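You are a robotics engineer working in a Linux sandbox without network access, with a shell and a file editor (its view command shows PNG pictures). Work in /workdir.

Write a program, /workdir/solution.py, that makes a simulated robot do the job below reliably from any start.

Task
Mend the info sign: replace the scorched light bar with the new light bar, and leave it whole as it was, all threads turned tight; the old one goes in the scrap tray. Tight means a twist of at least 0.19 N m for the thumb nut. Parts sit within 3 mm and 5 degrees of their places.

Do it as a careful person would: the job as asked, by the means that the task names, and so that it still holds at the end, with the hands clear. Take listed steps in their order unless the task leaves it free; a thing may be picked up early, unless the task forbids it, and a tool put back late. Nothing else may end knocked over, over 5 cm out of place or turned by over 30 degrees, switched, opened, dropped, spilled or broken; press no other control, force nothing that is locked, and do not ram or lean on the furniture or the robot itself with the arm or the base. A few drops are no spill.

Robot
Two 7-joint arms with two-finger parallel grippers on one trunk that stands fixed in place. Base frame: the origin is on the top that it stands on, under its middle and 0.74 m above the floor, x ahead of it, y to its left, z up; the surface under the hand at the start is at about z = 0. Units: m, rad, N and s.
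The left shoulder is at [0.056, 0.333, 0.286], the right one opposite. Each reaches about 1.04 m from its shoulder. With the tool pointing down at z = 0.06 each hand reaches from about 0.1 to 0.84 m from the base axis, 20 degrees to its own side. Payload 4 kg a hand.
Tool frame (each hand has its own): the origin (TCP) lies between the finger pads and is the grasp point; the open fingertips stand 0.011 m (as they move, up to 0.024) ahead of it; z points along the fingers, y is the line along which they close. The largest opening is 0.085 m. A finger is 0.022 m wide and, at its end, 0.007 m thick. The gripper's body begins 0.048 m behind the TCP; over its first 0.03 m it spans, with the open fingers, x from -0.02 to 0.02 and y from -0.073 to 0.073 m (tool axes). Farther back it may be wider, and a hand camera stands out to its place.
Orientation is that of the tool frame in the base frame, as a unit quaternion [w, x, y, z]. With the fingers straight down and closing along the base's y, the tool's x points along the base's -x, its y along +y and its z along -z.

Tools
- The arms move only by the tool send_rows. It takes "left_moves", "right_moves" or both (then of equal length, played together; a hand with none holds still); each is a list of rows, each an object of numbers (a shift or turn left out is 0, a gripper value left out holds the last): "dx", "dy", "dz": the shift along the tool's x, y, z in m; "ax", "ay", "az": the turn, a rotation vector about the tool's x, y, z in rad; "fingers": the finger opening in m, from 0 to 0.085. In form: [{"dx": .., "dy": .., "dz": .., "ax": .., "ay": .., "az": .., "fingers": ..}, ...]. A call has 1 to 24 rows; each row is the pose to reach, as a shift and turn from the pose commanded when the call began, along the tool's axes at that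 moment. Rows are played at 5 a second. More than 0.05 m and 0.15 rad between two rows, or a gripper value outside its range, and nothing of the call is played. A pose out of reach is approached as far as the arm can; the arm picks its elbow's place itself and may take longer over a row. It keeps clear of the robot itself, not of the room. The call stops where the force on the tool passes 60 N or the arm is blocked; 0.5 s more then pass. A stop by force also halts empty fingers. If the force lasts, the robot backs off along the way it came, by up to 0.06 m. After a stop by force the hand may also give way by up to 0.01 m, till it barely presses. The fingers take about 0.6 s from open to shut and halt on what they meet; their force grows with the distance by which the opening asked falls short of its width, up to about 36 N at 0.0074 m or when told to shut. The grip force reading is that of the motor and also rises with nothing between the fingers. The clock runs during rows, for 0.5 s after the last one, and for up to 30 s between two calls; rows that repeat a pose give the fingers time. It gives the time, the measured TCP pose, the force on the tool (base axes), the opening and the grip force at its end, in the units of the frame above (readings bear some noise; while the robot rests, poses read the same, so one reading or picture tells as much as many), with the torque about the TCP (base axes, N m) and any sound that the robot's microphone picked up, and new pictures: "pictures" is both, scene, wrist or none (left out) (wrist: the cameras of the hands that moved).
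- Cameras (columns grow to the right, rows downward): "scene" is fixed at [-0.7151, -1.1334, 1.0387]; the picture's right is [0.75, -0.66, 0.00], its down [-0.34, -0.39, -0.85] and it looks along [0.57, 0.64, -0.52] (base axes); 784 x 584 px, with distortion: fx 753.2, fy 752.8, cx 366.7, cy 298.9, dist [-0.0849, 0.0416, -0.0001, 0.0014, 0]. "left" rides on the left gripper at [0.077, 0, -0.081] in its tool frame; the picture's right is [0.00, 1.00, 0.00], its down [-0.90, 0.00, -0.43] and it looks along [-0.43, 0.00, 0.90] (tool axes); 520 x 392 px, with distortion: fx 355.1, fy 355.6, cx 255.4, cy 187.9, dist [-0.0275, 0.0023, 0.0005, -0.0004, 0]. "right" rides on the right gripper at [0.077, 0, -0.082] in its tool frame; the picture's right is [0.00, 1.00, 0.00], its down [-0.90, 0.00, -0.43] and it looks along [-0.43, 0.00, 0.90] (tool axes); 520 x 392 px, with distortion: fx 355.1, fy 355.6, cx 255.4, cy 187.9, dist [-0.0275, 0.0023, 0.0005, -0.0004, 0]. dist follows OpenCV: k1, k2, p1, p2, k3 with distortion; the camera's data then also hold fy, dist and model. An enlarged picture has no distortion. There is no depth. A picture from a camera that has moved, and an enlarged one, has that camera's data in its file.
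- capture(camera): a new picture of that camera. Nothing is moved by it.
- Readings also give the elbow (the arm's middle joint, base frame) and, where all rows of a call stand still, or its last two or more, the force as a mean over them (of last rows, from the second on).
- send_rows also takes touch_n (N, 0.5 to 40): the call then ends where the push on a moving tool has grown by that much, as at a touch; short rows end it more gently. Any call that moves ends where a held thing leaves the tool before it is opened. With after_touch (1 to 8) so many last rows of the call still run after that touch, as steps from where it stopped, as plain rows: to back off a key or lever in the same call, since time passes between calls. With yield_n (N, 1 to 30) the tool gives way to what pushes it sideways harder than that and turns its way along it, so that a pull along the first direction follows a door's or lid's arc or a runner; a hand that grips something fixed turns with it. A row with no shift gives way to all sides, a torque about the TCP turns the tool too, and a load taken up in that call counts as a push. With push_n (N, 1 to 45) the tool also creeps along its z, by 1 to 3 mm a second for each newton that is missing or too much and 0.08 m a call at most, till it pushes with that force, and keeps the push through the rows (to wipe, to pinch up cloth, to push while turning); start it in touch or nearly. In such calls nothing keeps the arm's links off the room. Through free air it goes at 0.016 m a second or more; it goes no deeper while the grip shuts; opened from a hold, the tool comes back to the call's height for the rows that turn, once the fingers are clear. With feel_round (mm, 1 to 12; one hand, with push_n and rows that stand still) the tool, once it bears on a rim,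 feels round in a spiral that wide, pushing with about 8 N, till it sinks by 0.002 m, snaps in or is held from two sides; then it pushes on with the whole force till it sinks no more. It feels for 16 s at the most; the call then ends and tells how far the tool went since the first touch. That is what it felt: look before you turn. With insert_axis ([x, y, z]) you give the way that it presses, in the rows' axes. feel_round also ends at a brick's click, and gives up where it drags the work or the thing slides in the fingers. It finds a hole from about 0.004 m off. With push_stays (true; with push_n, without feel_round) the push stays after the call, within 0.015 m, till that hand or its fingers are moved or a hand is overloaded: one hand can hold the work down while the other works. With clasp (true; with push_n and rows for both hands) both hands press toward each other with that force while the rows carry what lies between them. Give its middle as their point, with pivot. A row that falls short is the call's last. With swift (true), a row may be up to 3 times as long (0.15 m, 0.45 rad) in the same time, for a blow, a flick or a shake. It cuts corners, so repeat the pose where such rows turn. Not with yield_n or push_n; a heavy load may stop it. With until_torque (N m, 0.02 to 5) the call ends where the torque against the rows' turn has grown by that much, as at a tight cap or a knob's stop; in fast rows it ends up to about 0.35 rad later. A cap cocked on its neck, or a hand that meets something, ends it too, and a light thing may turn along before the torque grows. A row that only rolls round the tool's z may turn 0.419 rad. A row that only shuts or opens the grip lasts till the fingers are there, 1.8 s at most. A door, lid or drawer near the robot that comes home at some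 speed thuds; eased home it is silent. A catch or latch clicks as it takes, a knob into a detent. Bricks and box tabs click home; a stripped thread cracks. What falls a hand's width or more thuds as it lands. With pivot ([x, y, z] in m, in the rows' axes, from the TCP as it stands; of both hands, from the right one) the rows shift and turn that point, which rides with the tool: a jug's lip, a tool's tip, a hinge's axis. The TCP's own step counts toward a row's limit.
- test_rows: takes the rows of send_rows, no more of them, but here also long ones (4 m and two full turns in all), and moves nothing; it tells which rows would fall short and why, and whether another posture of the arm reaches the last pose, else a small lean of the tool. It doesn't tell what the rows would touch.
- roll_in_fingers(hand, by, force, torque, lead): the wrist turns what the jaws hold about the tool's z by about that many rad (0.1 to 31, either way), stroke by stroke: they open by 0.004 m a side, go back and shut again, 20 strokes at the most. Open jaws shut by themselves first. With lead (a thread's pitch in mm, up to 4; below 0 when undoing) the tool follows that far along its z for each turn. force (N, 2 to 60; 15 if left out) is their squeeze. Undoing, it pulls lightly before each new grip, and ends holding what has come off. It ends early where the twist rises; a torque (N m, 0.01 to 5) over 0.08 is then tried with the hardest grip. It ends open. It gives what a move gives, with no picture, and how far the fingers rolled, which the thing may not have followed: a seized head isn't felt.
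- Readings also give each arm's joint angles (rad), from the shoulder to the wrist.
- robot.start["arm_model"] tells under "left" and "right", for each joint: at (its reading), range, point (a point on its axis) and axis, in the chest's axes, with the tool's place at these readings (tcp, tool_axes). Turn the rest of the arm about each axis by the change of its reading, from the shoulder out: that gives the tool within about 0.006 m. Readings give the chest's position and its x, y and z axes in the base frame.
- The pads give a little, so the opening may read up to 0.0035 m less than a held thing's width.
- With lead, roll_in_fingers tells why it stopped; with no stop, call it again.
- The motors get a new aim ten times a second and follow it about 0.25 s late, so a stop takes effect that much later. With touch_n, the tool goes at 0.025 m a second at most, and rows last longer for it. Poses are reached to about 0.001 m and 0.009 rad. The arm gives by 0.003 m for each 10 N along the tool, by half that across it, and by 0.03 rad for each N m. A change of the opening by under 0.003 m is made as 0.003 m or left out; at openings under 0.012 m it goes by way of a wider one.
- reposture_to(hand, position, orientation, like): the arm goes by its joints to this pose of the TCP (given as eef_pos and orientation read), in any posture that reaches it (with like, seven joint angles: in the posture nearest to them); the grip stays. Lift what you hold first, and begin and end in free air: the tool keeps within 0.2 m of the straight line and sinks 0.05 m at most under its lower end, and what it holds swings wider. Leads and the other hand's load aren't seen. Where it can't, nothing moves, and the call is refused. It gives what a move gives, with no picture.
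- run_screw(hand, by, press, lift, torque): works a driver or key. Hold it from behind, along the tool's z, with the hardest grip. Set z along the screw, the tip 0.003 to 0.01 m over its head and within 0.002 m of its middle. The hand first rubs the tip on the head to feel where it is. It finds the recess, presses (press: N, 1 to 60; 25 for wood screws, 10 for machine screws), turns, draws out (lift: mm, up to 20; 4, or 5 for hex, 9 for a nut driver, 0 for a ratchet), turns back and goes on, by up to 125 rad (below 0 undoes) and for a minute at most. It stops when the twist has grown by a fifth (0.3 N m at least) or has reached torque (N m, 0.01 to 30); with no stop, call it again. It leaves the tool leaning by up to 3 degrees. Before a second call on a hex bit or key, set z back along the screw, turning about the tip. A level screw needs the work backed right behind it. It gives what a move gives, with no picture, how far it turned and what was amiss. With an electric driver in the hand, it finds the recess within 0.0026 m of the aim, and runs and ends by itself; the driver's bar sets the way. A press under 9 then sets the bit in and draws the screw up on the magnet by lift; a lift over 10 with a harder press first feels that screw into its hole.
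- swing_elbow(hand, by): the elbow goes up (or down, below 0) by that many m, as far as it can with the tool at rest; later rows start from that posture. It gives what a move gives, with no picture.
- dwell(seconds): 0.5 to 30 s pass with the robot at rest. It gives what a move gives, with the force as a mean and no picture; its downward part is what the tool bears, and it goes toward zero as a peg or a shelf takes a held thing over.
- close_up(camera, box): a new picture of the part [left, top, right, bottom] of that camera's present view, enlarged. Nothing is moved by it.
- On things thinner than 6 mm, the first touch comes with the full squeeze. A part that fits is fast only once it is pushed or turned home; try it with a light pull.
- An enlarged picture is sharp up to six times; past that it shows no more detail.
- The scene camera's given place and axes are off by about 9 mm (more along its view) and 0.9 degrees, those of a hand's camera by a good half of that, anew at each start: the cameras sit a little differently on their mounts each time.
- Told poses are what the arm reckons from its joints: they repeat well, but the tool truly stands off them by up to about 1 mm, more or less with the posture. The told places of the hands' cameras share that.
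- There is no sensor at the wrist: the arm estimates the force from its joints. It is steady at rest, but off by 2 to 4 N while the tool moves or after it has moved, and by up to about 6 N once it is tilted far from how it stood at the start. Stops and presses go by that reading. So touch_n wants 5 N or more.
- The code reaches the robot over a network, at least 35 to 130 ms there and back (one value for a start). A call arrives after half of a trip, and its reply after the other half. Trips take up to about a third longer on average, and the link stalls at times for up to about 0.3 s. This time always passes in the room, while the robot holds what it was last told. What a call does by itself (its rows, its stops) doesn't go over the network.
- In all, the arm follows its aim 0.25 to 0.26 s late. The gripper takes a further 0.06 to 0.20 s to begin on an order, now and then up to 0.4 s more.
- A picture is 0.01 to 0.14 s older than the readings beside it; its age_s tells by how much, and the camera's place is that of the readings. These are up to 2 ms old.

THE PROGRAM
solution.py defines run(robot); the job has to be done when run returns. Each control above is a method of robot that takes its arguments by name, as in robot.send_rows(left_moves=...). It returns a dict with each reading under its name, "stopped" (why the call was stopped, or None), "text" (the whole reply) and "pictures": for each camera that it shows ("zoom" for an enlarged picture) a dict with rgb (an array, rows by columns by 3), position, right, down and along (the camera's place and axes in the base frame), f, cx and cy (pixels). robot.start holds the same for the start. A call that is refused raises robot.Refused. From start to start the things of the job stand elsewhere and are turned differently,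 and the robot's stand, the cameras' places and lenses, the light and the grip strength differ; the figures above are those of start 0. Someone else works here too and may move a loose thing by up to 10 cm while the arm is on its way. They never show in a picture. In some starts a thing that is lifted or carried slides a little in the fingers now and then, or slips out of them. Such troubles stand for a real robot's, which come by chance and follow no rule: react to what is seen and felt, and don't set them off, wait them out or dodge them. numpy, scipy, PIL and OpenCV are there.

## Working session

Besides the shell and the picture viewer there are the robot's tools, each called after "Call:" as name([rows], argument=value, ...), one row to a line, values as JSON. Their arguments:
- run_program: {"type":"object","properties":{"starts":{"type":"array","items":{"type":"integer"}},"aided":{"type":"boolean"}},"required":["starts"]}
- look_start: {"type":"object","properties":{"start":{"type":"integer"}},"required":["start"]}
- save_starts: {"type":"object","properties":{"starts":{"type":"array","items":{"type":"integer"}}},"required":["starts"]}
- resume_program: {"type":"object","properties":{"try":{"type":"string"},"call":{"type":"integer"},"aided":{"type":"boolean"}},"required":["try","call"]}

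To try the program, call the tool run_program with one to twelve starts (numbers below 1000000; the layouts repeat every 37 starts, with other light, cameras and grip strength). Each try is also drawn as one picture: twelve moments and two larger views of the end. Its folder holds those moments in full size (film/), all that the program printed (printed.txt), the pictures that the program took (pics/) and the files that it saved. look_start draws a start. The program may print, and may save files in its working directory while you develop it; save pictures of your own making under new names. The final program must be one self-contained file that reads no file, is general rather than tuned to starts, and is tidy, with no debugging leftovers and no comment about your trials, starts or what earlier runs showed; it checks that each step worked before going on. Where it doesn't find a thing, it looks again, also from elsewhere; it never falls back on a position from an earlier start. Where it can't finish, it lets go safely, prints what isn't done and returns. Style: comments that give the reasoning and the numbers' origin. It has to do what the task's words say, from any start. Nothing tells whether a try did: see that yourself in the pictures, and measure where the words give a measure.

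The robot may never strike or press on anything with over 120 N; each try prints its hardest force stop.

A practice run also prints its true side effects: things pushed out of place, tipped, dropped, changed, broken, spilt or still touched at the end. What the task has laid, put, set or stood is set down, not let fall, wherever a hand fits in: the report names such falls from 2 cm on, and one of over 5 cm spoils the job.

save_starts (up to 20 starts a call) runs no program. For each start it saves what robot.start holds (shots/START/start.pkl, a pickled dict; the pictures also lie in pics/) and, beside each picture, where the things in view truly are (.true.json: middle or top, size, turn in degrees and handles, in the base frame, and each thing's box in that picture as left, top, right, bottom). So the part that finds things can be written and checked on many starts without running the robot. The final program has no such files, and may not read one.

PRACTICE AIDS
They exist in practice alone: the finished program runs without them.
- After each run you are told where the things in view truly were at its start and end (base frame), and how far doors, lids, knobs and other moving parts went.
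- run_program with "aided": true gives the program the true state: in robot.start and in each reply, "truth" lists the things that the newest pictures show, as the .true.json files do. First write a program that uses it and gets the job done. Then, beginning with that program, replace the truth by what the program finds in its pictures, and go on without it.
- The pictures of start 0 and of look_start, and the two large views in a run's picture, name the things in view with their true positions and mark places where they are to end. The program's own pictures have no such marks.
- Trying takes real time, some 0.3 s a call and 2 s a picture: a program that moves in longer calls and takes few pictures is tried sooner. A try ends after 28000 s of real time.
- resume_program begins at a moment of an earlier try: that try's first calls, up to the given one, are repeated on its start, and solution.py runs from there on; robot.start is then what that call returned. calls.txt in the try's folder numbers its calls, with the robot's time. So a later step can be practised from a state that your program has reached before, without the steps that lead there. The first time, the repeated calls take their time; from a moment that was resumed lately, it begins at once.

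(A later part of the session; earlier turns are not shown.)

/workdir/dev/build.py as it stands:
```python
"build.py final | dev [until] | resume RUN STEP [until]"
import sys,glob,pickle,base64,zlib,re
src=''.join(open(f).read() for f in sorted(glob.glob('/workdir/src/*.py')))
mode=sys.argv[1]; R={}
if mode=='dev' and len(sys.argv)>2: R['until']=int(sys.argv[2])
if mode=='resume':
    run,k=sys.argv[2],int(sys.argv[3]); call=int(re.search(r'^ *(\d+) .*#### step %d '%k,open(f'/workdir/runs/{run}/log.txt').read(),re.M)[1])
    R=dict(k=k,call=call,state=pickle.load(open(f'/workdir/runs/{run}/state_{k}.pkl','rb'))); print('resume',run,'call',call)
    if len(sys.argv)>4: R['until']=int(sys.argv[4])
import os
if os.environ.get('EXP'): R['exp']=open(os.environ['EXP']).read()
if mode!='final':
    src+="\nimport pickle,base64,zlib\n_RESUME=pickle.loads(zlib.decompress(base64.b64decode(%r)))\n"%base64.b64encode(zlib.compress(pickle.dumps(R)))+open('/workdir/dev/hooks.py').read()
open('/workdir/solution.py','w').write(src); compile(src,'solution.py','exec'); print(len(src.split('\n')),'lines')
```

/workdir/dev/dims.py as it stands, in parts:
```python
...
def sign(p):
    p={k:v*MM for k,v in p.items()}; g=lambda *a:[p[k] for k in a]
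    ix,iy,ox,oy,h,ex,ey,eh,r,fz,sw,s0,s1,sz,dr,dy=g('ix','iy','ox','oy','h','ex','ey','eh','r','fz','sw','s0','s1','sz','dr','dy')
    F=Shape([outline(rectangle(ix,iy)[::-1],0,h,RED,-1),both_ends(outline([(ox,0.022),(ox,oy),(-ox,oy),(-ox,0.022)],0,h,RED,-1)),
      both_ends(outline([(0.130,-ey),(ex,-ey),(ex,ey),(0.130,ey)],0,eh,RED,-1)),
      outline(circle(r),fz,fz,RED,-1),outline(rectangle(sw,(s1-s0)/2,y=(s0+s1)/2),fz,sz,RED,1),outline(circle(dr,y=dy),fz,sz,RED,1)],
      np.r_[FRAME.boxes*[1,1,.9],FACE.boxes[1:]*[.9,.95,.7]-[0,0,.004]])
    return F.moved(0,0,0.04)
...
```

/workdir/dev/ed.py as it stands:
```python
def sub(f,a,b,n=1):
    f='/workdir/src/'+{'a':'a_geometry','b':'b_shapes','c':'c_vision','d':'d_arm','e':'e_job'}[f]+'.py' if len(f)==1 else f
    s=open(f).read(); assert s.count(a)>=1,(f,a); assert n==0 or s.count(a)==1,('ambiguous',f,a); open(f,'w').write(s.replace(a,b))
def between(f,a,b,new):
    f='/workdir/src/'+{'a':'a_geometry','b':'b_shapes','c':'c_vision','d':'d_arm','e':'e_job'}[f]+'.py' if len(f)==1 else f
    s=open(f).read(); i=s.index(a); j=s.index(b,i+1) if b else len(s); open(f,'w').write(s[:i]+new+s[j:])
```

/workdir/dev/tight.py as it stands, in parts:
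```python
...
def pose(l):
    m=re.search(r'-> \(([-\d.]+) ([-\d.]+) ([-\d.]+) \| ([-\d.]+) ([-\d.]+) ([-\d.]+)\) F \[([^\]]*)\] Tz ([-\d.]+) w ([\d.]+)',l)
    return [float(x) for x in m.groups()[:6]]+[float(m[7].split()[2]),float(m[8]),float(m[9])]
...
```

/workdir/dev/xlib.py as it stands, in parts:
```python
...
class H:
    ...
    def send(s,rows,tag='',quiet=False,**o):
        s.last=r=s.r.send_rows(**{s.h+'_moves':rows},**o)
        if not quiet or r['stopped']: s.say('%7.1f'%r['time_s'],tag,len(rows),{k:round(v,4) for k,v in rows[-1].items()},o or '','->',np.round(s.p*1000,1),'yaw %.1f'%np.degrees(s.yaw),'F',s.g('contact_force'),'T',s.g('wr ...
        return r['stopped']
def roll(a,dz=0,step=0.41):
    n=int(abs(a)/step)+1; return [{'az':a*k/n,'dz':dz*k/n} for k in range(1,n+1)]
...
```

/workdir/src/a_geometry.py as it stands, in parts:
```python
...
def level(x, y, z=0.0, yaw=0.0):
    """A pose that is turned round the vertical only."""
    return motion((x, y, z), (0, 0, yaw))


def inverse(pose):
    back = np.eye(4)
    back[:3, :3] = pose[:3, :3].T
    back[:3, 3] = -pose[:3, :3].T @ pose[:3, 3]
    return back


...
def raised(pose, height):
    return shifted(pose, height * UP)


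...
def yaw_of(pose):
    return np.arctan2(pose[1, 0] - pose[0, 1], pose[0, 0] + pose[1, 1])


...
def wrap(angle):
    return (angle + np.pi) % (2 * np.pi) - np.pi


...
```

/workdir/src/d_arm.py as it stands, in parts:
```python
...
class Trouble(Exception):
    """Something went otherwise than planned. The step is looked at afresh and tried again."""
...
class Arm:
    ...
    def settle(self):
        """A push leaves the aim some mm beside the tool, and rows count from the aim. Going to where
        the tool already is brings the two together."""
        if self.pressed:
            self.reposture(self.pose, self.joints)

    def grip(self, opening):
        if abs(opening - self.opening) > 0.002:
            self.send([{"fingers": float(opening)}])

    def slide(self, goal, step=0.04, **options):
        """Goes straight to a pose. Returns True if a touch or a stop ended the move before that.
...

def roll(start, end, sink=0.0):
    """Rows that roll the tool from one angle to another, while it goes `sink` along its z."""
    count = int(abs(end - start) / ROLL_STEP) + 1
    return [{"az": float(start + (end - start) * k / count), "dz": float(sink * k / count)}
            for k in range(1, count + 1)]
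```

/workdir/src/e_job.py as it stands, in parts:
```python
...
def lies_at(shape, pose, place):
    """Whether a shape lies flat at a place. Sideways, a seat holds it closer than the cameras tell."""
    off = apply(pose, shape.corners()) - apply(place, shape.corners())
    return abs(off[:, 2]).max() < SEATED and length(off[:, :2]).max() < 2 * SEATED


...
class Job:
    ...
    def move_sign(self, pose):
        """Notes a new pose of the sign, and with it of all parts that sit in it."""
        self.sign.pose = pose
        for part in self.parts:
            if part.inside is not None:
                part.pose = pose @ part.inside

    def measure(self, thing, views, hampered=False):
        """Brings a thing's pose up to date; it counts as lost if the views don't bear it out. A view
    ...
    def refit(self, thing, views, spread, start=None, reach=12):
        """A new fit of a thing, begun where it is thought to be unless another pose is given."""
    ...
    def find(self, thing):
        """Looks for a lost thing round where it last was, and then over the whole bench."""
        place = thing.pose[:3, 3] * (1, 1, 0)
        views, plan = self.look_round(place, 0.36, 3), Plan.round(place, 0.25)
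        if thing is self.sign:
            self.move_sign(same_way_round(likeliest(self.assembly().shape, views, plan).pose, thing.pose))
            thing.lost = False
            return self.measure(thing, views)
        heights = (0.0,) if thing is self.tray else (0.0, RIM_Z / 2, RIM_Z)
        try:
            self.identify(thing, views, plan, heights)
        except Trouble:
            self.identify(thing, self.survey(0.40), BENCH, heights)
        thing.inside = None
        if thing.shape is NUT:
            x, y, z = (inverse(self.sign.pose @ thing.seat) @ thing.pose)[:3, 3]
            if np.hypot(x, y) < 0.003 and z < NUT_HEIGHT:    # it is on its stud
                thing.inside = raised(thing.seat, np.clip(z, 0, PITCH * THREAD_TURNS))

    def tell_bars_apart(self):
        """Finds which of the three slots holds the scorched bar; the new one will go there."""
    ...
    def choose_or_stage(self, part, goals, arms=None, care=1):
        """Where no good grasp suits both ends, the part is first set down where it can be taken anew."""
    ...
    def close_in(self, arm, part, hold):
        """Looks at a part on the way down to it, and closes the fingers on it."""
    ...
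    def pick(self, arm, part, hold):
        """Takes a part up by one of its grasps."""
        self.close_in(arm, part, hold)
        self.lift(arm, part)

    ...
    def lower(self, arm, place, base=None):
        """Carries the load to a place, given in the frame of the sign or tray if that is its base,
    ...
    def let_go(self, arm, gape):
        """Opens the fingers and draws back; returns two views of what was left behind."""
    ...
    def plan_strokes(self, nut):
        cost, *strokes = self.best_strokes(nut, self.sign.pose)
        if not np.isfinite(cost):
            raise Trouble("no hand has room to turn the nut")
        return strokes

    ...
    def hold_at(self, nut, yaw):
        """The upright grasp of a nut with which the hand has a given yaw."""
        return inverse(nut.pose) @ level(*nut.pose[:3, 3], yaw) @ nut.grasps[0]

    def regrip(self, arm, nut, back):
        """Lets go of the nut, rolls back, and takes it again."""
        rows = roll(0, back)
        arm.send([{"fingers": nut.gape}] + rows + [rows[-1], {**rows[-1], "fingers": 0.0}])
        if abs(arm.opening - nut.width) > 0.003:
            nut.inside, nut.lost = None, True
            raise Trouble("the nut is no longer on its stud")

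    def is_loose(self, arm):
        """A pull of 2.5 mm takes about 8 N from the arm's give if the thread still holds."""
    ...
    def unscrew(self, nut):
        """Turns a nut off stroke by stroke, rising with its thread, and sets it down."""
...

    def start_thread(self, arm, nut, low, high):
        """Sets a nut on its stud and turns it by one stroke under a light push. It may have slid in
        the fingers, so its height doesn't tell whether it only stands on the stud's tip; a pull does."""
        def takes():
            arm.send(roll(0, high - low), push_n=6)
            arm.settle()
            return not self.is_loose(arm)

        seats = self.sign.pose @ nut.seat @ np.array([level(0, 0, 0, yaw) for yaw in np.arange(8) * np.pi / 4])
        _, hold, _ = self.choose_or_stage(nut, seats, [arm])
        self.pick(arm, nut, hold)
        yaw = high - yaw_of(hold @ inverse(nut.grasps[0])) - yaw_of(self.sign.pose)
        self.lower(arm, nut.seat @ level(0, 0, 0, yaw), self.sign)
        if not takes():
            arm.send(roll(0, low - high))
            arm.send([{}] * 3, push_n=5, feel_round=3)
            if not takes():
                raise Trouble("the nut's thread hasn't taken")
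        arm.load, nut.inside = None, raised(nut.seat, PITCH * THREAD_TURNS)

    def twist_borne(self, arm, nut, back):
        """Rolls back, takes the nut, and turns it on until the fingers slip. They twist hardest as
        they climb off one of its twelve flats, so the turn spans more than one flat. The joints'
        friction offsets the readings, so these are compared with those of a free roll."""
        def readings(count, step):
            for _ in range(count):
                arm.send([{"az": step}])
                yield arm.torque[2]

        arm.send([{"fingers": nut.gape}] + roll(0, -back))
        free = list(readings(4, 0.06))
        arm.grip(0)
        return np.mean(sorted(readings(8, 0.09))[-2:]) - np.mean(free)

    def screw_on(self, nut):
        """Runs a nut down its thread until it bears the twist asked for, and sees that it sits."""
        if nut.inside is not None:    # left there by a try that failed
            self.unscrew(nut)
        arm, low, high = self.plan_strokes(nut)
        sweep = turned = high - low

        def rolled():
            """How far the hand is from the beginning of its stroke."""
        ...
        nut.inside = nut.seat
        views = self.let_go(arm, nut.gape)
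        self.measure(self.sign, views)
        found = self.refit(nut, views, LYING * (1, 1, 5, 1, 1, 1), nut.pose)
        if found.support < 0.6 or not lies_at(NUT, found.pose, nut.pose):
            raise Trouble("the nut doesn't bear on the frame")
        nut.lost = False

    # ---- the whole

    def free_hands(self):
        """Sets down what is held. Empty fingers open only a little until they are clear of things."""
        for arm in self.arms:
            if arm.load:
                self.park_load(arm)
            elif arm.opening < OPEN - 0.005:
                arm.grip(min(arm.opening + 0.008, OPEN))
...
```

```bash
cd /workdir; cat dev/tight.py; python dev/tight.py 'runs/04[3-6]*' | tail -60; cat dev/ed.py
```

```text
"per tightening: tool z before and after the last stroke, rad rolled, z range in the twist test"
import re,glob,sys,numpy as np
def pose(l):
    m=re.search(r'-> \(([-\d.]+) ([-\d.]+) ([-\d.]+) \| ([-\d.]+) ([-\d.]+) ([-\d.]+)\) F \[([^\]]*)\] Tz ([-\d.]+) w ([\d.]+)',l)
    return [float(x) for x in m.groups()[:6]]+[float(m[7].split()[2]),float(m[8]),float(m[9])]
R=[]
for f in sorted(glob.glob(sys.argv[1]+'/log.txt')):
    t=open(f).read().split('\n')
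    for i,l in enumerate(t):
        if '== twist_borne' in l and 'until_torque' in t[i-1]:
            a,b=pose(t[i-2]),pose(t[i-1]); row=re.search(r'stopped in row (\d+)',t[i-1]); n=re.search(r'send (\d+)x',t[i-1])[1]
            j=i+1; zs=[]
            while 'twist_borne =' not in t[j] and j<i+20:
                if '->' in t[j]: zs.append(pose(t[j]))
                j+=1
            zs=np.array(zs)
            R.append((f.split('/')[1],t[i-1].split()[2],a[2],b[2],b[6],row and row[1],n,zs[5,2],zs[-1,2],zs[-1,6],t[j].split()[-1]))
for r in R: print('%-12s %s stroke z %.1f -> %.1f Fz %4.1f row %s/%s | test z %.1f -> %.1f Fz %4.1f twist %s'%r)
044_start37  L stroke z 78.9 -> 79.4 Fz -0.5 row 6/10 | test z 78.8 -> 79.5 Fz  2.1 twist 0.545
044_start37  R stroke z 77.8 -> 79.1 Fz  2.2 row 6/6 | test z 78.6 -> 79.2 Fz  3.6 twist 0.6725
044_start40  L stroke z 78.6 -> 79.5 Fz  0.9 row 6/10 | test z 78.5 -> 79.2 Fz  2.3 twist 0.56
044_start40  R stroke z 78.6 -> 79.0 Fz  0.6 row 6/10 | test z 78.9 -> 79.8 Fz  2.6 twist 0.6325
044_start44  R stroke z 79.1 -> 79.4 Fz  0.6 row 6/10 | test z 79.3 -> 79.9 Fz  0.3 twist 0.3625
044_start44  L stroke z 79.3 -> 79.2 Fz  0.5 row 7/10 | test z 79.4 -> 79.5 Fz  1.6 twist 0.5525
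044_start47  L stroke z 79.2 -> 79.8 Fz  0.5 row 6/10 | test z 80.0 -> 79.8 Fz  2.4 twist 0.5125
044_start47  L stroke z 79.5 -> 79.5 Fz  1.5 row 7/10 | test z 79.7 -> 79.9 Fz  2.7 twist 0.53
044_start49  R stroke z 79.0 -> 79.7 Fz -2.1 row 7/10 | test z 79.1 -> 79.5 Fz -0.8 twist 0.5125
044_start49  L stroke z 79.6 -> 79.4 Fz  0.2 row 6/10 | test z 78.9 -> 79.5 Fz  1.3 twist 0.51
044_start51  R stroke z 80.5 -> 80.3 Fz -0.2 row 7/10 | test z 81.0 -> 80.7 Fz  1.6 twist 0.6
044_start51  L stroke z 79.9 -> 79.5 Fz  1.9 row 7/10 | test z 80.0 -> 79.8 Fz  1.4 twist 0.52
044_start52  L stroke z 78.8 -> 79.3 Fz  2.4 row 8/8 | test z 78.9 -> 79.3 Fz  2.7 twist 0.42
044_start52  L stroke z 79.0 -> 79.4 Fz -0.1 row 6/10 | test z 79.5 -> 79.3 Fz  0.1 twist 0.555
044_start53  L stroke z 78.1 -> 79.0 Fz  3.3 row 6/10 | test z 78.2 -> 79.4 Fz  5.4 twist 0.495
044_start53  L stroke z 78.9 -> 79.5 Fz  1.2 row 7/10 | test z 79.0 -> 79.6 Fz  3.5 twist 0.46
044_start55  L stroke z 79.0 -> 79.4 Fz  0.9 row 6/6 | test z 79.7 -> 79.6 Fz  1.8 twist 0.615
044_start55  L stroke z 79.2 -> 79.4 Fz  0.8 row 6/10 | test z 78.8 -> 79.7 Fz  0.7 twist 0.62
044_start56  L stroke z 79.2 -> 79.4 Fz -0.6 row 7/10 | test z 79.8 -> 79.8 Fz  0.4 twist 0.495
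044_start56  L stroke z 78.5 -> 79.0 Fz  0.5 row 6/10 | test z 78.3 -> 79.4 Fz  1.3 twist 0.72
044_start57  R stroke z 79.0 -> 79.5 Fz  0.1 row 7/10 | test z 79.7 -> 79.8 Fz  1.1 twist 0.4175
044_start57  L stroke z 79.5 -> 79.5 Fz  2.0 row 6/10 | test z 79.1 -> 79.2 Fz  1.9 twist 0.64
044_start59  L stroke z 78.9 -> 79.2 Fz  0.1 row 6/10 | test z 78.5 -> 79.6 Fz  4.8 twist 0.425
044_start59  L stroke z 78.8 -> 79.2 Fz  1.2 row 6/10 | test z 79.3 -> 79.7 Fz  3.8 twist 0.3875
045_start60  L stroke z 79.8 -> 80.0 Fz  0.0 row 7/10 | test z 80.2 -> 79.6 Fz -0.2 twist 0.53
045_start60  L stroke z 79.4 -> 79.8 Fz -0.5 row 6/10 | test z 79.2 -> 79.7 Fz -1.2 twist 0.4225
045_start61  L stroke z 79.2 -> 79.8 Fz  0.4 row 6/10 | test z 79.2 -> 79.7 Fz  0.0 twist 0.5675
045_start61  L stroke z 78.9 -> 79.5 Fz  0.8 row 7/10 | test z 78.7 -> 79.6 Fz  3.8 twist 0.4275
045_start63  L stroke z 79.7 -> 79.9 Fz  0.0 row 6/10 | test z 78.9 -> 79.7 Fz  3.8 twist 0.63
045_start63  L stroke z 78.2 -> 79.1 Fz  2.5 row 6/10 | test z 78.4 -> 79.4 Fz  2.9 twist 0.565
045_start64  R stroke z 78.5 -> 78.9 Fz  1.9 row 6/10 | test z 79.0 -> 79.0 Fz  1.2 twist 0.485
045_start64  L stroke z 78.8 -> 79.4 Fz -1.3 row 6/10 | test z 79.1 -> 79.5 Fz  0.0 twist 0.585
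045_start65  L stroke z 78.7 -> 78.9 Fz  2.6 row 6/10 | test z 78.7 -> 79.2 Fz  4.1 twist 0.4525
045_start65  R stroke z 79.0 -> 79.1 Fz  0.4 row 6/10 | test z 79.4 -> 79.9 Fz  2.6 twist 0.6
045_start66  L stroke z 77.6 -> 79.0 Fz -0.9 row 6/6 | test z 78.8 -> 78.9 Fz  0.0 twist 0.5275
045_start66  L stroke z 79.4 -> 78.9 Fz -0.5 row 6/10 | test z 78.6 -> 79.2 Fz -1.2 twist 0.4975
045_start67  L stroke z 78.3 -> 79.1 Fz  0.1 row 6/10 | test z 78.6 -> 79.6 Fz  3.4 twist 0.56
045_start67  R stroke z 78.5 -> 79.4 Fz -0.2 row 7/10 | test z 78.8 -> 79.3 Fz  3.4 twist 0.4125
045_start68  L stroke z 78.1 -> 79.0 Fz  0.0 row 7/10 | test z 79.0 -> 79.2 Fz  0.2 twist 0.4775
045_start68  L stroke z 78.6 -> 79.0 Fz  1.3 row 6/10 | test z 78.7 -> 79.0 Fz  2.6 twist 0.67
045_start69  L stroke z 78.8 -> 79.4 Fz  3.1 row 6/10 | test z 79.0 -> 79.7 Fz  3.7 twist 0.5775
045_start69  L stroke z 78.5 -> 78.9 Fz  1.0 row 6/10 | test z 78.3 -> 79.7 Fz  3.2 twist 0.6
045_start70  L stroke z 79.4 -> 79.4 Fz  3.3 row 7/10 | test z 80.1 -> 79.9 Fz  2.9 twist 0.4925
045_start70  R stroke z 78.4 -> 78.7 Fz  0.7 row 6/10 | test z 78.4 -> 79.3 Fz  1.8 twist 0.7
045_start71  R stroke z 79.2 -> 79.5 Fz  0.2 row 6/10 | test z 78.8 -> 79.6 Fz -0.3 twist 0.5575
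045_start71  L stroke z 78.8 -> 79.4 Fz  0.8 row 7/10 | test z 79.1 -> 79.3 Fz  4.1 twist 0.615
045_start72  L stroke z 78.9 -> 79.4 Fz  3.3 row 6/10 | test z 78.8 -> 79.5 Fz  5.0 twist 0.3875
045_start72  R stroke z 78.6 -> 79.1 Fz  0.0 row 6/6 | test z 78.8 -> 79.4 Fz  0.3 twist 0.815
046_start63  L stroke z 78.6 -> 79.5 Fz  0.1 row 7/10 | test z 79.6 -> 79.6 Fz  0.6 twist 0.4675
046_start63  L stroke z 79.6 -> 85.2 Fz  4.0 row 6/10 | test z 85.2 -> 85.4 Fz -0.9 twist -0.0275
def sub(f,a,b,n=1):
    f='/workdir/src/'+{'a':'a_geometry','b':'b_shapes','c':'c_vision','d':'d_arm','e':'e_job'}[f]+'.py' if len(f)==1 else f
    s=open(f).read(); assert s.count(a)>=1,(f,a); assert n==0 or s.count(a)==1,('ambiguous',f,a); open(f,'w').write(s.replace(a,b))
def between(f,a,b,new):
    f='/workdir/src/'+{'a':'a_geometry','b':'b_shapes','c':'c_vision','d':'d_arm','e':'e_job'}[f]+'.py' if len(f)==1 else f
    s=open(f).read(); i=s.index(a); j=s.index(b,i+1) if b else len(s); open(f,'w').write(s[:i]+new+s[j:])
```

```bash
cd /workdir; cat src/b_shapes.py | sed -n 1,176p; grep -n "def finger_reach" -A8 src/*.py
```

```text
# ---------------------------------------------------------------- the parts
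# Sizes were measured in the hand cameras' pictures. A part's origin lies under its middle, at
# the height of its underside; x runs along its length, and the dot of the "i" is towards +y.

RED, GREEN, BLUE, WARMTH, REDNESS, BRASS = range(6)    # the channels in which edges are sought

RIM_Z = 0.040           # top of the housing's rim and lugs: the frame lies here
FACE_Z = 0.036          # the face lies in a recess, flush with the rim
SLOT_Z = 0.005          # the bars lie on the housing's floor
SLOT_YS = (-0.046, 0.0, 0.046)
STUD_X, STUD_TOP = 0.145, 0.054    # the threaded studs stand on the housing's lugs
EAR = 0.005             # thickness of the frame's ears, on which the nuts bear
RAIL_Y, RAIL_WIDTH, RAIL_TOP = 0.0785, 0.013, 0.013
NUT_RADIUS, NUT_HEIGHT = 0.0125, 0.016
BAR = np.array([0.18, 0.018, 0.015])    # length, width, height
LED_PITCH = 0.022
LED_XS = (np.arange(8) - 3.5) * LED_PITCH
TRAY_FLOOR, TRAY_TOP = 0.004, 0.028
SHEET_WIDTH, SHEET_TOP = 0.42, 0.265
SHEET_LEAN, SHEET_FOOT = 0.135, 0.195    # how far the leaflet's top and its prop lie behind its foot


def rectangle(half_x, half_y, x=0.0, y=0.0):
    return np.array([(-1, -1), (1, -1), (1, 1), (-1, 1), (-1, -1)]) * (half_x, half_y) + (x, y)


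def circle(radius, x=0.0, y=0.0):
    angles = np.linspace(0, 2 * np.pi, 73)
    return radius * np.c_[np.cos(angles), np.sin(angles)] + (x, y)


def along(path, gap):
    """Evenly spaced points on a path, and its direction at each."""
    path = np.asarray(path, float)
    legs = np.diff(path, axis=0)
    marks = np.r_[0, np.cumsum(length(legs))]
    count = max(1, round(marks[-1] / gap))
    places = (np.arange(count) + 0.5) * marks[-1] / count
    leg = np.searchsorted(marks, places) - 1
    ways = legs[leg] / length(legs[leg])[:, None]
    return path[leg] + ways * (places - marks[leg])[:, None], ways


def outline(path, low, high, channel, sign, gap=0.004):
    """Points along an edge: x, y, outward normal, heights of the wall's foot and top, the channel
    that shows the edge, and whether the inside (left of the path) is higher (+1) or lower in it."""
    points, ways = along(path, gap)
    return np.c_[points, ways[:, 1], -ways[:, 0], np.tile((low, high, channel, sign), (len(points), 1))]


def both_ends(edges):
    """Edges together with their twins, turned by half a turn."""
    return np.r_[edges, edges * (-1, -1, -1, -1, 1, 1, 1, 1)]


def box(half_x, half_y, low, high, x=0.0, y=0.0):
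    return [(x - half_x, y - half_y, low), (x + half_x, y + half_y, high)]


class Shape:
    """What a part looks like: its edges, and boxes that stand for its body. `turn` is the angle
    after which it looks the same again. `freedom` holds a fit back in those of the six directions
    that its edges tell badly, and `slack` widens the tolerance for an outline that is only rough."""

    def __init__(self, edges, boxes, turn=2 * np.pi, freedom=(1, 1, 1, 1, 1, 1), slack=1):
        self.edges = np.vstack([np.zeros((0, 8)), *edges])
        self.boxes = np.array(boxes, float).reshape(-1, 2, 3)
        self.turn, self.freedom, self.slack = turn, np.array(freedom), slack
        self.size = tuple(self.boxes.ravel())

    def at(self, pose):
        """The same shape at a level pose, in which it is turned little or end for end."""
        edges, turn = self.edges.copy(), level(0, 0, 0, yaw_of(pose))[:2, :2]
        edges[:, :2] = edges[:, :2] @ turn.T + pose[:2, 3]
        edges[:, 2:4] = edges[:, 2:4] @ turn.T
        edges[:, 4:6] += pose[2, 3]
        return Shape([edges], np.sort(self.boxes * (*np.sign(np.diag(turn)), 1), 1) + pose[:3, 3])

    def corners(self):
        return np.array([corner for low, high in self.boxes for corner in itertools.product(*zip(low, high))])

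    def __add__(self, other):
        return Shape([self.edges, other.edges], np.r_[self.boxes, other.boxes])

    def seen_from(self, eye):
        """The outline's points, their directions, and their channels and signs. A wall that faces
        the eye is bounded by its foot, one that faces away by its top."""
        edges = self.edges
        facing = np.sum((eye[:2] - edges[:, :2]) * edges[:, 2:4], 1) > 0
        return (np.c_[edges[:, :2], np.where(facing, edges[:, 4], edges[:, 5])],
                np.c_[-edges[:, 3], edges[:, 2], np.zeros(len(edges))], edges[:, 6:])


class Drum(Shape):
    """A convex shape: from any side, its outline is the hull of its two rims."""

    def seen_from(self, eye):
        rims = np.r_[self.edges[:, [0, 1, 4]], self.edges[:, [0, 1, 5]]]
        turned = Rotation.align_vectors([UP], [eye])[0].apply(rims)
        image = turned[:, :2] / (length(eye) - turned[:, 2:])
        hull = cv2.convexHull(image.astype(np.float32), returnPoints=False).ravel()
        points, ways = along(rims[np.r_[hull, hull[0]]], 0.002)
        return points, ways, np.tile(self.edges[0, 6:], (len(points), 1))


# The frame's corners are bevelled, which shortens its walls by about 0.4 mm at either end.
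FRAME = Shape(
    [outline(rectangle(0.1119, 0.0719)[::-1], 0.0005, 0.0127, RED, -1),
     both_ends(outline([(0.125, 0.022), (0.125, 0.085), (-0.125, 0.085), (-0.125, 0.022)],
                       0.0005, 0.0127, RED, -1)),
     both_ends(outline([(0.130, -0.018), (0.160, -0.018), (0.160, 0.018), (0.130, 0.018)],
                       0.0005, 0.0048, RED, -1))],
    [box(0.125, 0.0065, 0, RAIL_TOP, y=y) for y in (-RAIL_Y, RAIL_Y)]
    + [box(0.0065, 0.085, 0, RAIL_TOP, x=x) for x in (-0.1185, 0.1185)]
    + [box(0.0175, 0.018, 0, EAR, x=x) for x in (-0.1425, 0.1425)])
FACE = Shape(
    [outline(circle(0.064), 0.004, 0.004, RED, -1),
     outline(rectangle(0.0108, 0.0298, y=-0.015), 0.004, 0.0215, RED, 1),
     outline(circle(0.0119, y=0.036), 0.004, 0.0215, RED, 1)],
    [box(0.1215, 0.0815, 0, 0.004), box(0.011, 0.030, 0.004, 0.0215, y=-0.015),
     box(0.009, 0.009, 0.004, 0.0215, y=0.036)])
# The nut's top has a chamfer, so its outline lies a little lower. Its edge shifts by a pixel with
# what lies behind it, and one view tells neither its height nor its tilt.
NUT = Drum([outline(circle(NUT_RADIUS), 0, NUT_HEIGHT - 0.0006, BRASS, 1, gap=0.0015)],
           [box(0.009, 0.009, 0, NUT_HEIGHT)], turn=0, freedom=(1, 1, 0.25, 0.01, 0.01, 0.001), slack=1.5)
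SIGN = FRAME.at(level(0, 0, RIM_Z)) + FACE.at(level(0, 0, FACE_Z))
# The housing's bright walls mirror the bench, so its outline is always that of its top.
HOUSING = Shape(
    [both_ends(outline([(0.125, 0.022), (0.125, 0.085), (-0.125, 0.085), (-0.125, 0.022)],
                       RIM_Z, RIM_Z, WARMTH, -1)),
     both_ends(outline([(0.130, -0.018), (0.1596, -0.018), (0.1596, 0.018), (0.130, 0.018)],
                       0.0396, 0.0396, WARMTH, -1))],
    [box(0.003, 0.085, 0, RIM_Z, x=x) for x in (-0.122, 0.122)]
    + [box(0.125, 0.003, 0, RIM_Z, y=y) for y in (-0.082, 0.082)]
    + [box(0.017, 0.018, 0, 0.0396, x=x) for x in (-0.1425, 0.1425)])
CRADLES = Shape(
    [both_ends(outline([(0.070, -0.0126), (0.0936, -0.0126), (0.0936, 0.0126), (0.070, 0.0126),
                        (0.070, 0.0096), (0.0906, 0.0096), (0.0906, -0.0096), (0.070, -0.0096),
                        (0.070, -0.0126)], 0, 0.0075, RED, -1, gap=0.002))],
    [box(0.011, 0.0015, 0, 0.007, x=x, y=y) for x in (-0.082, 0.082) for y in (-0.0111, 0.0111)]
    + [box(0.0015, 0.0126, 0, 0.007, x=x) for x in (-0.0921, 0.0921)])
# A bar's walls mirror their surroundings, but its white top stands out everywhere.
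bar_outline = functools.partial(outline, low=BAR[2], high=BAR[2], channel=BLUE)
bar_shape = functools.partial(Shape, boxes=[box(*BAR[:2] / 2, 0, BAR[2])], turn=np.pi,
                              freedom=(1, 1, 1, 0.05, 1, 1))
NEW_BAR = bar_shape([bar_outline(rectangle(0.0894, 0.0084), sign=1, gap=0.006)]
                    + [bar_outline(rectangle(0.0036, 0.0037, x=x), sign=-1, gap=0.0036) for x in LED_XS])
# Of the scorched bar only the ends are white; the burn lies between them, and the diodes are dark.
OLD_BAR = bar_shape([both_ends(np.vstack([
    bar_outline([(0.066, -0.0085), (0.0897, -0.0085), (0.0897, 0.0085), (0.066, 0.0085)], sign=1),
    bar_outline([(0.075, -0.0037), (0.0806, -0.0037), (0.0806, 0.0037), (0.075, 0.0037)], sign=-1, gap=0.002),
    bar_outline(rectangle(0.0036, 0.0038, x=LED_XS[-2]), sign=-1, gap=0.0036, channel=RED),
    bar_outline([(-0.0715, -0.0035), (-0.067, -0.0057), (-0.0617, -0.0074),
                 (0.0617, -0.0074), (0.067, -0.0057), (0.0715, -0.0035)], sign=-1)]))])
# A bar on its side or back shows bare metal, which is mostly brighter than what lies beside it.
# Either way it is within 1.5 mm of a square rod.
ROD = BAR[1:].mean()
BARE_BAR = bar_shape([outline(rectangle(0.0895, ROD / 2), ROD, ROD, BLUE, 1)], slack=1.5)
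# The tray narrows under its rim, so the foot of a wall looks higher than it is.
TRAY = Shape([both_ends(outline(side, 0.006, TRAY_TOP - MM, REDNESS, 1, gap=0.005))
              for side in ([(-0.11, -0.0545), (0.11, -0.0545)], [(0.1195, -0.045), (0.1195, 0.045)])],
             [box(0.0015, 0.054, 0, TRAY_TOP - MM, x=x) for x in (-0.118, 0.118)]
             + [box(0.119, 0.0015, 0, TRAY_TOP - MM, y=y) for y in (-0.053, 0.053)],
             turn=np.pi, freedom=(1, 1, 0.005, 0.005, 0.005, 1), slack=2)
# The leaflet is an A3 sheet that leans back towards +y; its origin is the middle of its foot. It is
# brighter than all round it, but only its colour tells its edge from the lines printed on it.
SHEET_EDGES = np.vstack(
    [outline([(-SHEET_WIDTH / 2, 0), (SHEET_WIDTH / 2, 0)], 0, 0, BLUE, 1, gap=0.01),
     outline([(SHEET_WIDTH / 2, SHEET_LEAN), (-SHEET_WIDTH / 2, SHEET_LEAN)], SHEET_TOP, SHEET_TOP,
             BLUE, 1, gap=0.01)]
    + [outline([(side * SHEET_WIDTH / 2, share * SHEET_LEAN + side * y) for y in (-MM, MM)],
               share * SHEET_TOP, share * SHEET_TOP, BLUE, 1)
       for side in (-1, 1) for share in np.linspace(0.02, 0.98, 25)])
LEAFLET = Shape([SHEET_EDGES, [(*edge[:6], WARMTH, -1) for edge in SHEET_EDGES]], [], slack=2)
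src/c_vision.py:13:def finger_reach(opening):
src/c_vision.py-14-    """How far the fingertips stand ahead of the TCP (the linkage swings them on an arc)."""
src/c_vision.py-15-    return np.interp(opening, (0.025, 0.05, 0.085), (0.024, 0.021, 0.011))
src/c_vision.py-16-
src/c_vision.py-17-
src/c_vision.py-18-class View:
src/c_vision.py-19-    """A hand camera's picture, with where it was taken from and which pixels the fingers leave clear."""
src/c_vision.py-20-
src/c_vision.py-21-    def __init__(self, picture, camera, tool=None, opening=0.0):
```

```bash
cd /workdir; cp -r src src_046; python - <<'EOF'
import sys; sys.path.insert(0,'dev')
from ed import *
sub('d','''def roll(start, end, sink=0.0):
    """Rows that roll the tool from one angle to another, while it goes `sink` along its z."""
    count = int(abs(end - start) / ROLL_STEP) + 1
    return [{"az": float(start + (end - start) * k / count), "dz": float(sink * k / count)}
            for k in range(1, count + 1)]''','''def roll(angle, sink=0.0, step=ROLL_STEP):
    """Rows that roll the tool round its z, while it goes `sink` along it."""
    count = int(abs(angle) / step) + 1
    return [{"az": float(angle * k / count), "dz": float(sink * k / count)} for k in range(1, count + 1)]''')
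sub('e','roll(0, ','roll(',0)
sub('e','''                thing.inside = raised(thing.seat, np.clip(z, 0, PITCH * THREAD_TURNS))
''','''                thing.inside = raised(thing.seat, np.clip(z, 0, PITCH * THREAD_TURNS))
                self.move_sign(self.sign.pose)
''')
between('e','    def start_thread(','    def twist_borne(','''    def start_thread(self, arm, nut, low, high):
        """Sets a nut on its stud and turns it by one stroke under a light push. It may have slid in
        the fingers, so its height doesn't tell whether it only stands on the stud's tip; a pull does."""
        def takes():
            arm.send(roll(high - low), push_n=6)
            arm.settle()
            return not self.is_loose(arm)

        seats = self.sign.pose @ nut.seat @ np.array([level(0, 0, 0, yaw) for yaw in np.arange(8) * np.pi / 4])
        _, hold, _ = self.choose_or_stage(nut, seats, [arm])
        self.pick(arm, nut, hold)
        yaw = high - yaw_of(hold @ inverse(nut.grasps[0])) - yaw_of(self.sign.pose)
        self.lower(arm, nut.seat @ level(0, 0, 0, yaw), self.sign)
        if not takes():
            arm.send(roll(low - high))
            arm.send([{}] * 3, push_n=5, feel_round=3)
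            if not takes():
                raise Trouble("the nut's thread hasn't taken")
        arm.load, nut.inside = None, raised(nut.seat, PITCH * (THREAD_TURNS - (high - low) / (2 * np.pi)))
        self.move_sign(self.sign.pose)
        arm.grip(nut.gape)
        arm.slide(nut.pose @ self.hold_at(nut, low))

''')
between('e','    def screw_on(','    # ---- the whole','''    def run_down(self, arm, nut, low, high):
        """Turns a nut down its thread until it bears the twist asked for. Fingers that are whirling
        when the nut lands can jam on it, so they go slowly from 1 rad before that is due."""
        def rolled():
            """How far the hand is from the beginning of its stroke."""
            return wrap((high + low) / 2 - yaw_of(arm.pose @ inverse(nut.grasps[0]))) + (high - low) / 2

        left = 2 * np.pi * (nut.inside - nut.seat)[2, 3] / PITCH    # in rad
        while left > -2 * np.pi * 3:    # it may have sat higher than it looked, but not by three turns
            self.regrip(arm, nut, -rolled())
            sweep, step = (high - low, ROLL_STEP) if left > high - low + 1 else (min(high - low, 2.3), 0.1)
            room = max(arm.pose[2, 3] - (self.sign.pose @ nut.seat @ nut.grasps[0])[2, 3], 0)
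            # The joints' friction reads as up to 0.3 N m, and the fingers slip at about 0.6 N m.
            stopped = arm.send(roll(sweep, min(PITCH * sweep / (2 * np.pi), room), step), until_torque=0.4)
            left -= rolled()
            if stopped or left < 0:
                if self.twist_borne(arm, nut, rolled()) > TIGHT:
                    return
                left -= rolled()
        raise Trouble("the nut doesn't get tight")

    def screw_on(self, nut):
        """Screws a nut tight and sees that it sits. One that an earlier try has left on its stud is
        turned on if it is nearly down; if not, it may be cocked, and is taken off first."""
        arm, low, high = self.plan_strokes(nut)
        if nut.inside is not None and (nut.inside - nut.seat)[2, 3] < SEATED:
            self.close_in(arm, nut, self.hold_at(nut, high))
        else:
            self.unscrew(nut)
            self.start_thread(arm, nut, low, high)
        nut.lost = True    # until it is seen to bear on the frame
        self.run_down(arm, nut, low, high)
        nut.inside = nut.seat
        views = self.let_go(arm, nut.gape)
        self.measure(self.sign, views)
        found = self.refit(nut, views, LYING * (1, 1, 5, 1, 1, 1), nut.pose)
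        if found.support < 0.6 or not lies_at(NUT, found.pose, nut.pose):
            raise Trouble("the nut doesn't bear on the frame")
        nut.lost = False

''')
EOF
grep -n "roll(" src/*.py; cat dev/hooks.py
```

```text
src/d_arm.py:326:def roll(angle, sink=0.0, step=ROLL_STEP):
src/e_job.py:806:        rows = roll(back)
src/e_job.py:831:            arm.send(roll(-sweep, -np.clip(left, 0, rise)))
src/e_job.py:847:            arm.send(roll(high - low), push_n=6)
src/e_job.py:857:            arm.send(roll(low - high))
src/e_job.py:875:        arm.send([{"fingers": nut.gape}] + roll(-back))
src/e_job.py:893:            stopped = arm.send(roll(sweep, min(PITCH * sweep / (2 * np.pi), room), step), until_torque=0.4)


# ================================================================ development hooks
import pickle as _pk, os as _os, time as _time, traceback as _tb
np.set_printoptions(precision=2, suppress=True, linewidth=200)
_log = open('log.txt', 'w', buffering=1); _rec = open('rec.pkl', 'wb'); _S = dict(n=0, t=0, truth=[], k=0, job=None)
def _say(*a): print('%4d %6.1f' % (_S['n'], _S['t']), *a, file=_log)
def _fmt(T):
    if T[2, 2] < 0: T = T @ np.diag([-1., 1, -1, 1])
    return '(%.1f %.1f %.1f | %.2f %.2f %.2f)' % (*T[:3, 3] * 1000, T[2, 1] / DEG, -T[2, 0] / DEG, yaw_of(T) / DEG)
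class _Proxy:
    def __init__(s, r): s.r = r; s.start = r.start; s.Refused = r.Refused
    def __getattr__(s, name):
        def call(**k):
            try: r = getattr(s.r, name)(**k)
            except s.r.Refused as e: _S['n'] += 1; _say('REFUSED', name, e, k); raise
            _S['n'] += 1; _S['t'] = r.get('time_s', _S['t'])
            if r.get('truth'): t = r['truth']; _S['truth'] = t['things'] if isinstance(t, dict) else t
            if name in ('capture', 'close_up'): return r
            h = k.get('hand') or ('left' if 'left_moves' in k else 'right'); rows = k.get(h + '_moves')
            w, x, y, z = r[h + '_orientation']; T = motion(r[h + '_eef_pos'], Rotation.from_quat([x, y, z, w]).as_rotvec())
            extra = [l for l in r['text'].split('\n') if l and 'joints allow' not in l and not l.startswith(('stopped in', 'left_', 'right_', 'chest', 'time_s', 'truth'))]
            _say('   ', h[0].upper(), name[:4], '' if not rows else '%dx%s' % (len(rows), {a: round(b, 4) for a, b in rows[-1].items() if abs(b) > 5e-5 or a == 'fingers'}),
                 {a: b for a, b in k.items() if a not in ('left_moves', 'right_moves', 'hand', 'position', 'orientation', 'like')} or '', '->', _fmt(T), 'F', np.array(r[h + '_contact_force']), 'Tz', r[h + '_wrist_torque'][2], 'w', r[h + '_grip_width'],
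                 'q', np.array(r[h + '_joint angles']), ('STOP ' + r['stopped'][:110]) if r['stopped'] else '', ('TEXT %s' % extra) if extra else '')
            return r
        return call
def _draw(view, things, others):
    im = cv2.resize(np.clip(view.rgb * view.camera.gain * 255, 0, 255).astype(np.uint8), None, fx=1.5, fy=1.5, interpolation=cv2.INTER_CUBIC)
    for t in things:
        P, px, n, ch, sg = visible_edges(view, t, others)
        if len(P):
            d, st = find_edges(view, px, n, ch, sg, 2 * t.shape.slack)
            for p, dd, ss in zip(px, d, st):
                cv2.circle(im, tuple(np.round(((p + .5) * 1.5 - .5) * 16).astype(int).tolist()), 16, (0, 255, 0) if ss > FAINT and abs(dd) < 1.2 * t.shape.slack else (255, 0, 0), -1, cv2.LINE_AA, 4)
    return im[:, :, ::-1]
_look = Arm.look
def _look2(s):
    v = _look(s); v.n = _S['n']; _S['last'] = v
    _pk.dump(('view', v.n, s.name, dict(told=v.told, focal=v.focal, centre=v.centre, dist=v.dist, tool=v.tool, opening=v.opening, truth=_S['truth'])), _rec); _rec.flush()
    return v
Arm.look = _look2
_NAMES = {'sign': 'sign housing', 'frame': 'sign frame', 'face': 'sign face', 'new bar': 'new light bar', 'scorched bar': 'scorched light bar'}
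def _true(name, pose):
    c = [t for t in _S['truth'] if t['name'] == _NAMES.get(name, name) and 'centre' in t]
    if not c: return ''
    t = min(c, key=lambda t: length(t['centre'] - pose[:3, 3])); return 'TRUE %s z%s y%s t%s' % (np.round(np.array(t['centre'][:2]) * 1000), round(t['foot_top_z'][0] * 1000), t['yaw'], t['tilt'])
_fit = fit; _fits = []
def fit(thing, views, spread=LYING, reach=12, others=(), calibrate=False):
    start = thing.pose; _fit(thing, views, spread, reach, others, calibrate); _fits.append((thing, start, views, spread, others))
    if calibrate: _say('calibrate', len(views), _fmt(thing.pose), 's%.2f n%d' % (thing.support, thing.shown), 'mount', step_between(np.eye(4), views[0].camera.mount) * ([1000] * 3 + [1 / DEG] * 3), _true('sign', thing.pose))
    return thing
_os.makedirs('ov', exist_ok=True)
def _report(tag, name):
    if not _fits: return
    t, start, views, spread, others = max(_fits, key=lambda f: merit(f[0])); k = len(_fits); _fits.clear(); v = views[-1]
    _say(tag, name, _fmt(t.pose), 'd', step_between(start, t.pose) * ([1000] * 3 + [1 / DEG] * 3), 's%.2f n%d' % (t.support, t.shown), 'fits', k, _true(name, t.pose))
    cv2.imwrite('ov/%04d_%s_%s.jpg' % (v.n, tag, name.replace(' ', '')), _draw(v, [t], others), [cv2.IMWRITE_JPEG_QUALITY, 80])
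    _pk.dump(('fit', tag, name, dict(edges=t.shape.edges.astype('f4'), boxes=t.shape.boxes, start=start, pose=t.pose, views=[w.n for w in views], spread=spread, support=t.support, seen=t.shown, mount=v.camera.mount, gain=v.camera.gain, others=[(o.shape.boxes, o.pose) for o in others])), _rec); _rec.flush()
def _wrap(name, namer=None):
    f = getattr(Job, name)
    def g(s, *a, **k):
        if namer: _fits.clear()
        else: _say('==', name, *[getattr(x, 'name', '') for x in a])
        try: r = f(s, *a, **k)
        except Trouble as e:
            if not getattr(e, 'said', 0): e.said = 1; _say('TROUBLE', e)
            raise
        except Exception as e:
            if not getattr(e, 'said', 0): e.said = 1; _say('TROUBLE CRASH', _tb.format_exc())
            raise
        finally:
            if namer: _report(name, namer(*a))
        if not namer and r is not None:
            _say('  ', name, '=', *[getattr(x, 'name', None) or (_fmt(x) if np.shape(x) == (4, 4) else round(float(x), 4) if np.isscalar(x) else '') for x in (r if isinstance(r, (tuple, list)) else [r])])
        return r
    setattr(Job, name, g)
_wrap('measure', lambda t, *a: t.name); _wrap('check_hold', lambda a, *v: a.load.name if a.load else '')
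for _n in 'get_bearings make_room calibrate identify find tell_bars_apart choose close_in lift lower ease_in let_go put_down park_load take_out scrap fit_in plan_strokes is_loose unscrew start_thread twist_borne screw_on withdraw turn_nut turn_bar hand_over'.split():
    if hasattr(Job, _n): _wrap(_n)
_refit = Job.refit
def _refit2(s, thing, views, spread, start=None, reach=12):
    if reach != 12: _fits.clear()
    r = _refit(s, thing, views, spread, start, reach)
    if reach != 12: _report('close', thing.name)
    return r
Job.refit = _refit2
_guesses = Job.guesses
def _guesses2(s, *a, **k):
    r = _guesses(s, *a, **k); _say('guesses', *['%s%s s%.2f n%d' % ('bare' * (t.shape is BARE_BAR), _fmt(t.pose), t.support, t.shown) for t in r]); return r
Job.guesses = _guesses2
def _wrapr(name):
    f = getattr(Job, name)
    def g(s, thing, guess, views):
        r = f(s, thing, guess, views); _say(name, _fmt(r.pose), 'tilt %.0f z-axis' % (tilt_of(r.pose) / DEG), r.pose[:3, 2], 's%.2f n%d' % (r.support, r.shown), _true(thing.name, r.pose))
        cv2.imwrite('ov/%04d_%s.jpg' % (_S['n'], name), _draw(_S['last'], [r], s.things(thing)), [cv2.IMWRITE_JPEG_QUALITY, 80]); return r
    setattr(Job, name, g)
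_wrapr('recognise_nut'); _wrapr('recognise_bar')
_tb0 = top_brightness
def top_brightness(pose, views):
    r = _tb0(pose, views); _say('top_brightness %.2f' % r, pose[:3, 2]); return r
_cand = likeliest
def likeliest(*a, **k):
    t = _cand(*a, **k); _say('likeliest', '%s s%.2f n%d' % (_fmt(t.pose), t.support, t.shown)); return t
def _state(job):
    things = {n: (t.pose, t.rest, t.lost, getattr(t, 'inside', None), getattr(t, 'seat', None)) for n, t in enumerate([job.sign, job.tray, *job.parts])}
    return dict(things=things, leaflet=job.room.leaflet and job.room.leaflet.pose, lay_by=job.lay_by and job.lay_by.pose, berth=job.berth, bench=None if job.bench is None else np.packbits(job.bench),
                arms=[(a.camera.mount, a.camera.gain, a.pose, a.joints, a.opening) for a in job.arms])
_carry = Job.carry_out
def _carry2(s, step):
    _S['job'] = s; _S['k'] += 1
    if _S['k'] <= _RESUME.get('k', 0) - 1: return True
    if _S['k'] > max(_RESUME.get('until', 99), _RESUME.get('k', 0)): return True
    if _S['k'] == _RESUME.get('k'):
        st = _RESUME['state']; s.room.leaflet = Thing(LEAFLET, st['leaflet']); s.lay_by = Thing(FRAME, st['lay_by']); s.berth = st['berth']; s.bench = np.unpackbits(st['bench'])[:BENCH.xy[..., 0].size].reshape(BENCH.xy.shape[:2]) > 0
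        for n, t in enumerate([s.sign, s.tray, *s.parts]): t.pose, t.rest, t.lost, t.inside, t.seat = st['things'][n]
        for a, x in zip(s.arms, st['arms']): a.camera.mount, a.camera.gain, a.pose, a.joints, a.opening = x
    _say('#### step', _S['k'], 'cpu %.0f' % _time.process_time()); _pk.dump(_state(s), open('state_%d.pkl' % _S['k'], 'wb'))
    if _S['k'] == _RESUME.get('k') and _RESUME.get('exp'): exec(_RESUME['exp'], dict(globals(), job=s))
    if _S['k'] > _RESUME.get('until', 99): return True
    r = _carry(s, step)
    if _S['k'] == 1 and s.bench is not None: cv2.imwrite('bench.png', s.bench.T[::-1, ::-1].astype(np.uint8) * 255)
    return r
Job.carry_out = _carry2
_run = run
TRIES = 6
def run(robot):
    p = _Proxy(robot); _S['n'] = _RESUME.get('call', 0)
    if _RESUME.get('k'):
        p.start = {h + k: v for h in ('left', 'right') for k, v in {'_orientation': [0, 0, 1, 0], '_eef_pos': [0, 0, 0], '_joint angles': [0] * 7, '_contact_force': [0] * 3, '_wrist_torque': [0] * 3, '_grip_width': 0.085}.items()}
    try: _run(p)
    except Exception: _say('CRASH', _tb.format_exc()); print(_tb.format_exc()[-1200:])
    _say('END cpu %.0f' % _time.process_time())
```

```bash
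cd /workdir; python - <<'EOF'
import sys; sys.path.insert(0,'dev')
from ed import *
sub('e','''        if nut.inside is not None and (nut.inside - nut.seat)[2, 3] < SEATED:
            self.close_in(arm, nut, self.hold_at(nut, high))
        else:
            self.unscrew(nut)
            self.start_thread(arm, nut, low, high)
''','''        if nut.inside is not None and (nut.inside - nut.seat)[2, 3] > SEATED:
            self.unscrew(nut)
        if nut.inside is None:
            self.start_thread(arm, nut, low, high)
        else:
            self.close_in(arm, nut, self.hold_at(nut, high))
''')
EOF
sed -i 's/start_thread twist_borne/start_thread run_down twist_borne/' dev/hooks.py
cat > dev/exp_retry.py <<'EOF'
# provoke the retry paths of screw_on: (1) trouble after the last check, (2) trouble half way down
_rd = Job.run_down; _n = [0]
_tw = Job.twist_borne
def tw(s, arm, nut, back):
    r = _tw(s, arm, nut, back); _n[0] += 1
    if _n[0] == 1: raise Trouble('provoked after twist')
    return r
Job.twist_borne = tw
_rg = Job.regrip; _m = [0]
def rg(s, arm, nut, back):
    if nut is s.nuts[1] and back < 0.1:
        _m[0] += 1
        if _m[0] == 5: raise Trouble('provoked half way')
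    return _rg(s, arm, nut, back)
Job.regrip = rg
EOF
EXP=dev/exp_retry.py python dev/build.py resume 045_start63 14
```

```text
resume 045_start63 call 330
2016 lines
```

Call:
resume_program(try="045_start63", call=330, aided=true)

```text
start 63: the program ran to its end; ended at 1295 s after 269 calls; force stops 0; side effects: none; picture: runs/056_start63/film.png
truly, at the start (base frame, m): sign housing middle [0.42, -0.046, 0.027], turned -119.0 degrees; new light bar middle [0.251, -0.373, 0.008], turned 135.0 degrees; sign face middle [0.42, -0.046, 0.047], turned -119.0 degrees; sign frame middle [0.42, -0.046, 0.047], turned -119.0 degrees; thumb nut middle [0.49, 0.081, 0.053], turned -119.0 degrees; thumb nut middle [0.35, -0.173, 0.053], turned -119.0 degrees; scrap top [0.449, -0.463, 0.004], turned -66.0 degrees; scrap tray middle [0.449, -0.463, 0.014], turned -66.0 degrees; repair leaflet middle [0.735, -0.164, 0.133], turned -90.0 degrees
truly, at the end (base frame, m): sign housing middle [0.418, -0.043, 0.027], turned -118.0 degrees; sign face middle [0.418, -0.043, 0.047], turned -118.0 degrees; sign frame middle [0.417, -0.044, 0.047], turned -118.0 degrees; thumb nut middle [0.487, 0.084, 0.053], turned 89.0 degrees; thumb nut middle [0.349, -0.171, 0.053], turned 39.0 degrees; scorched light bar middle [0.45, -0.462, 0.012], turned 114.0 degrees; scrap top [0.449, -0.463, 0.004], turned -66.0 degrees
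Setback: provoked after twist.
Setback: provoked half way.
The sign is mended.
```

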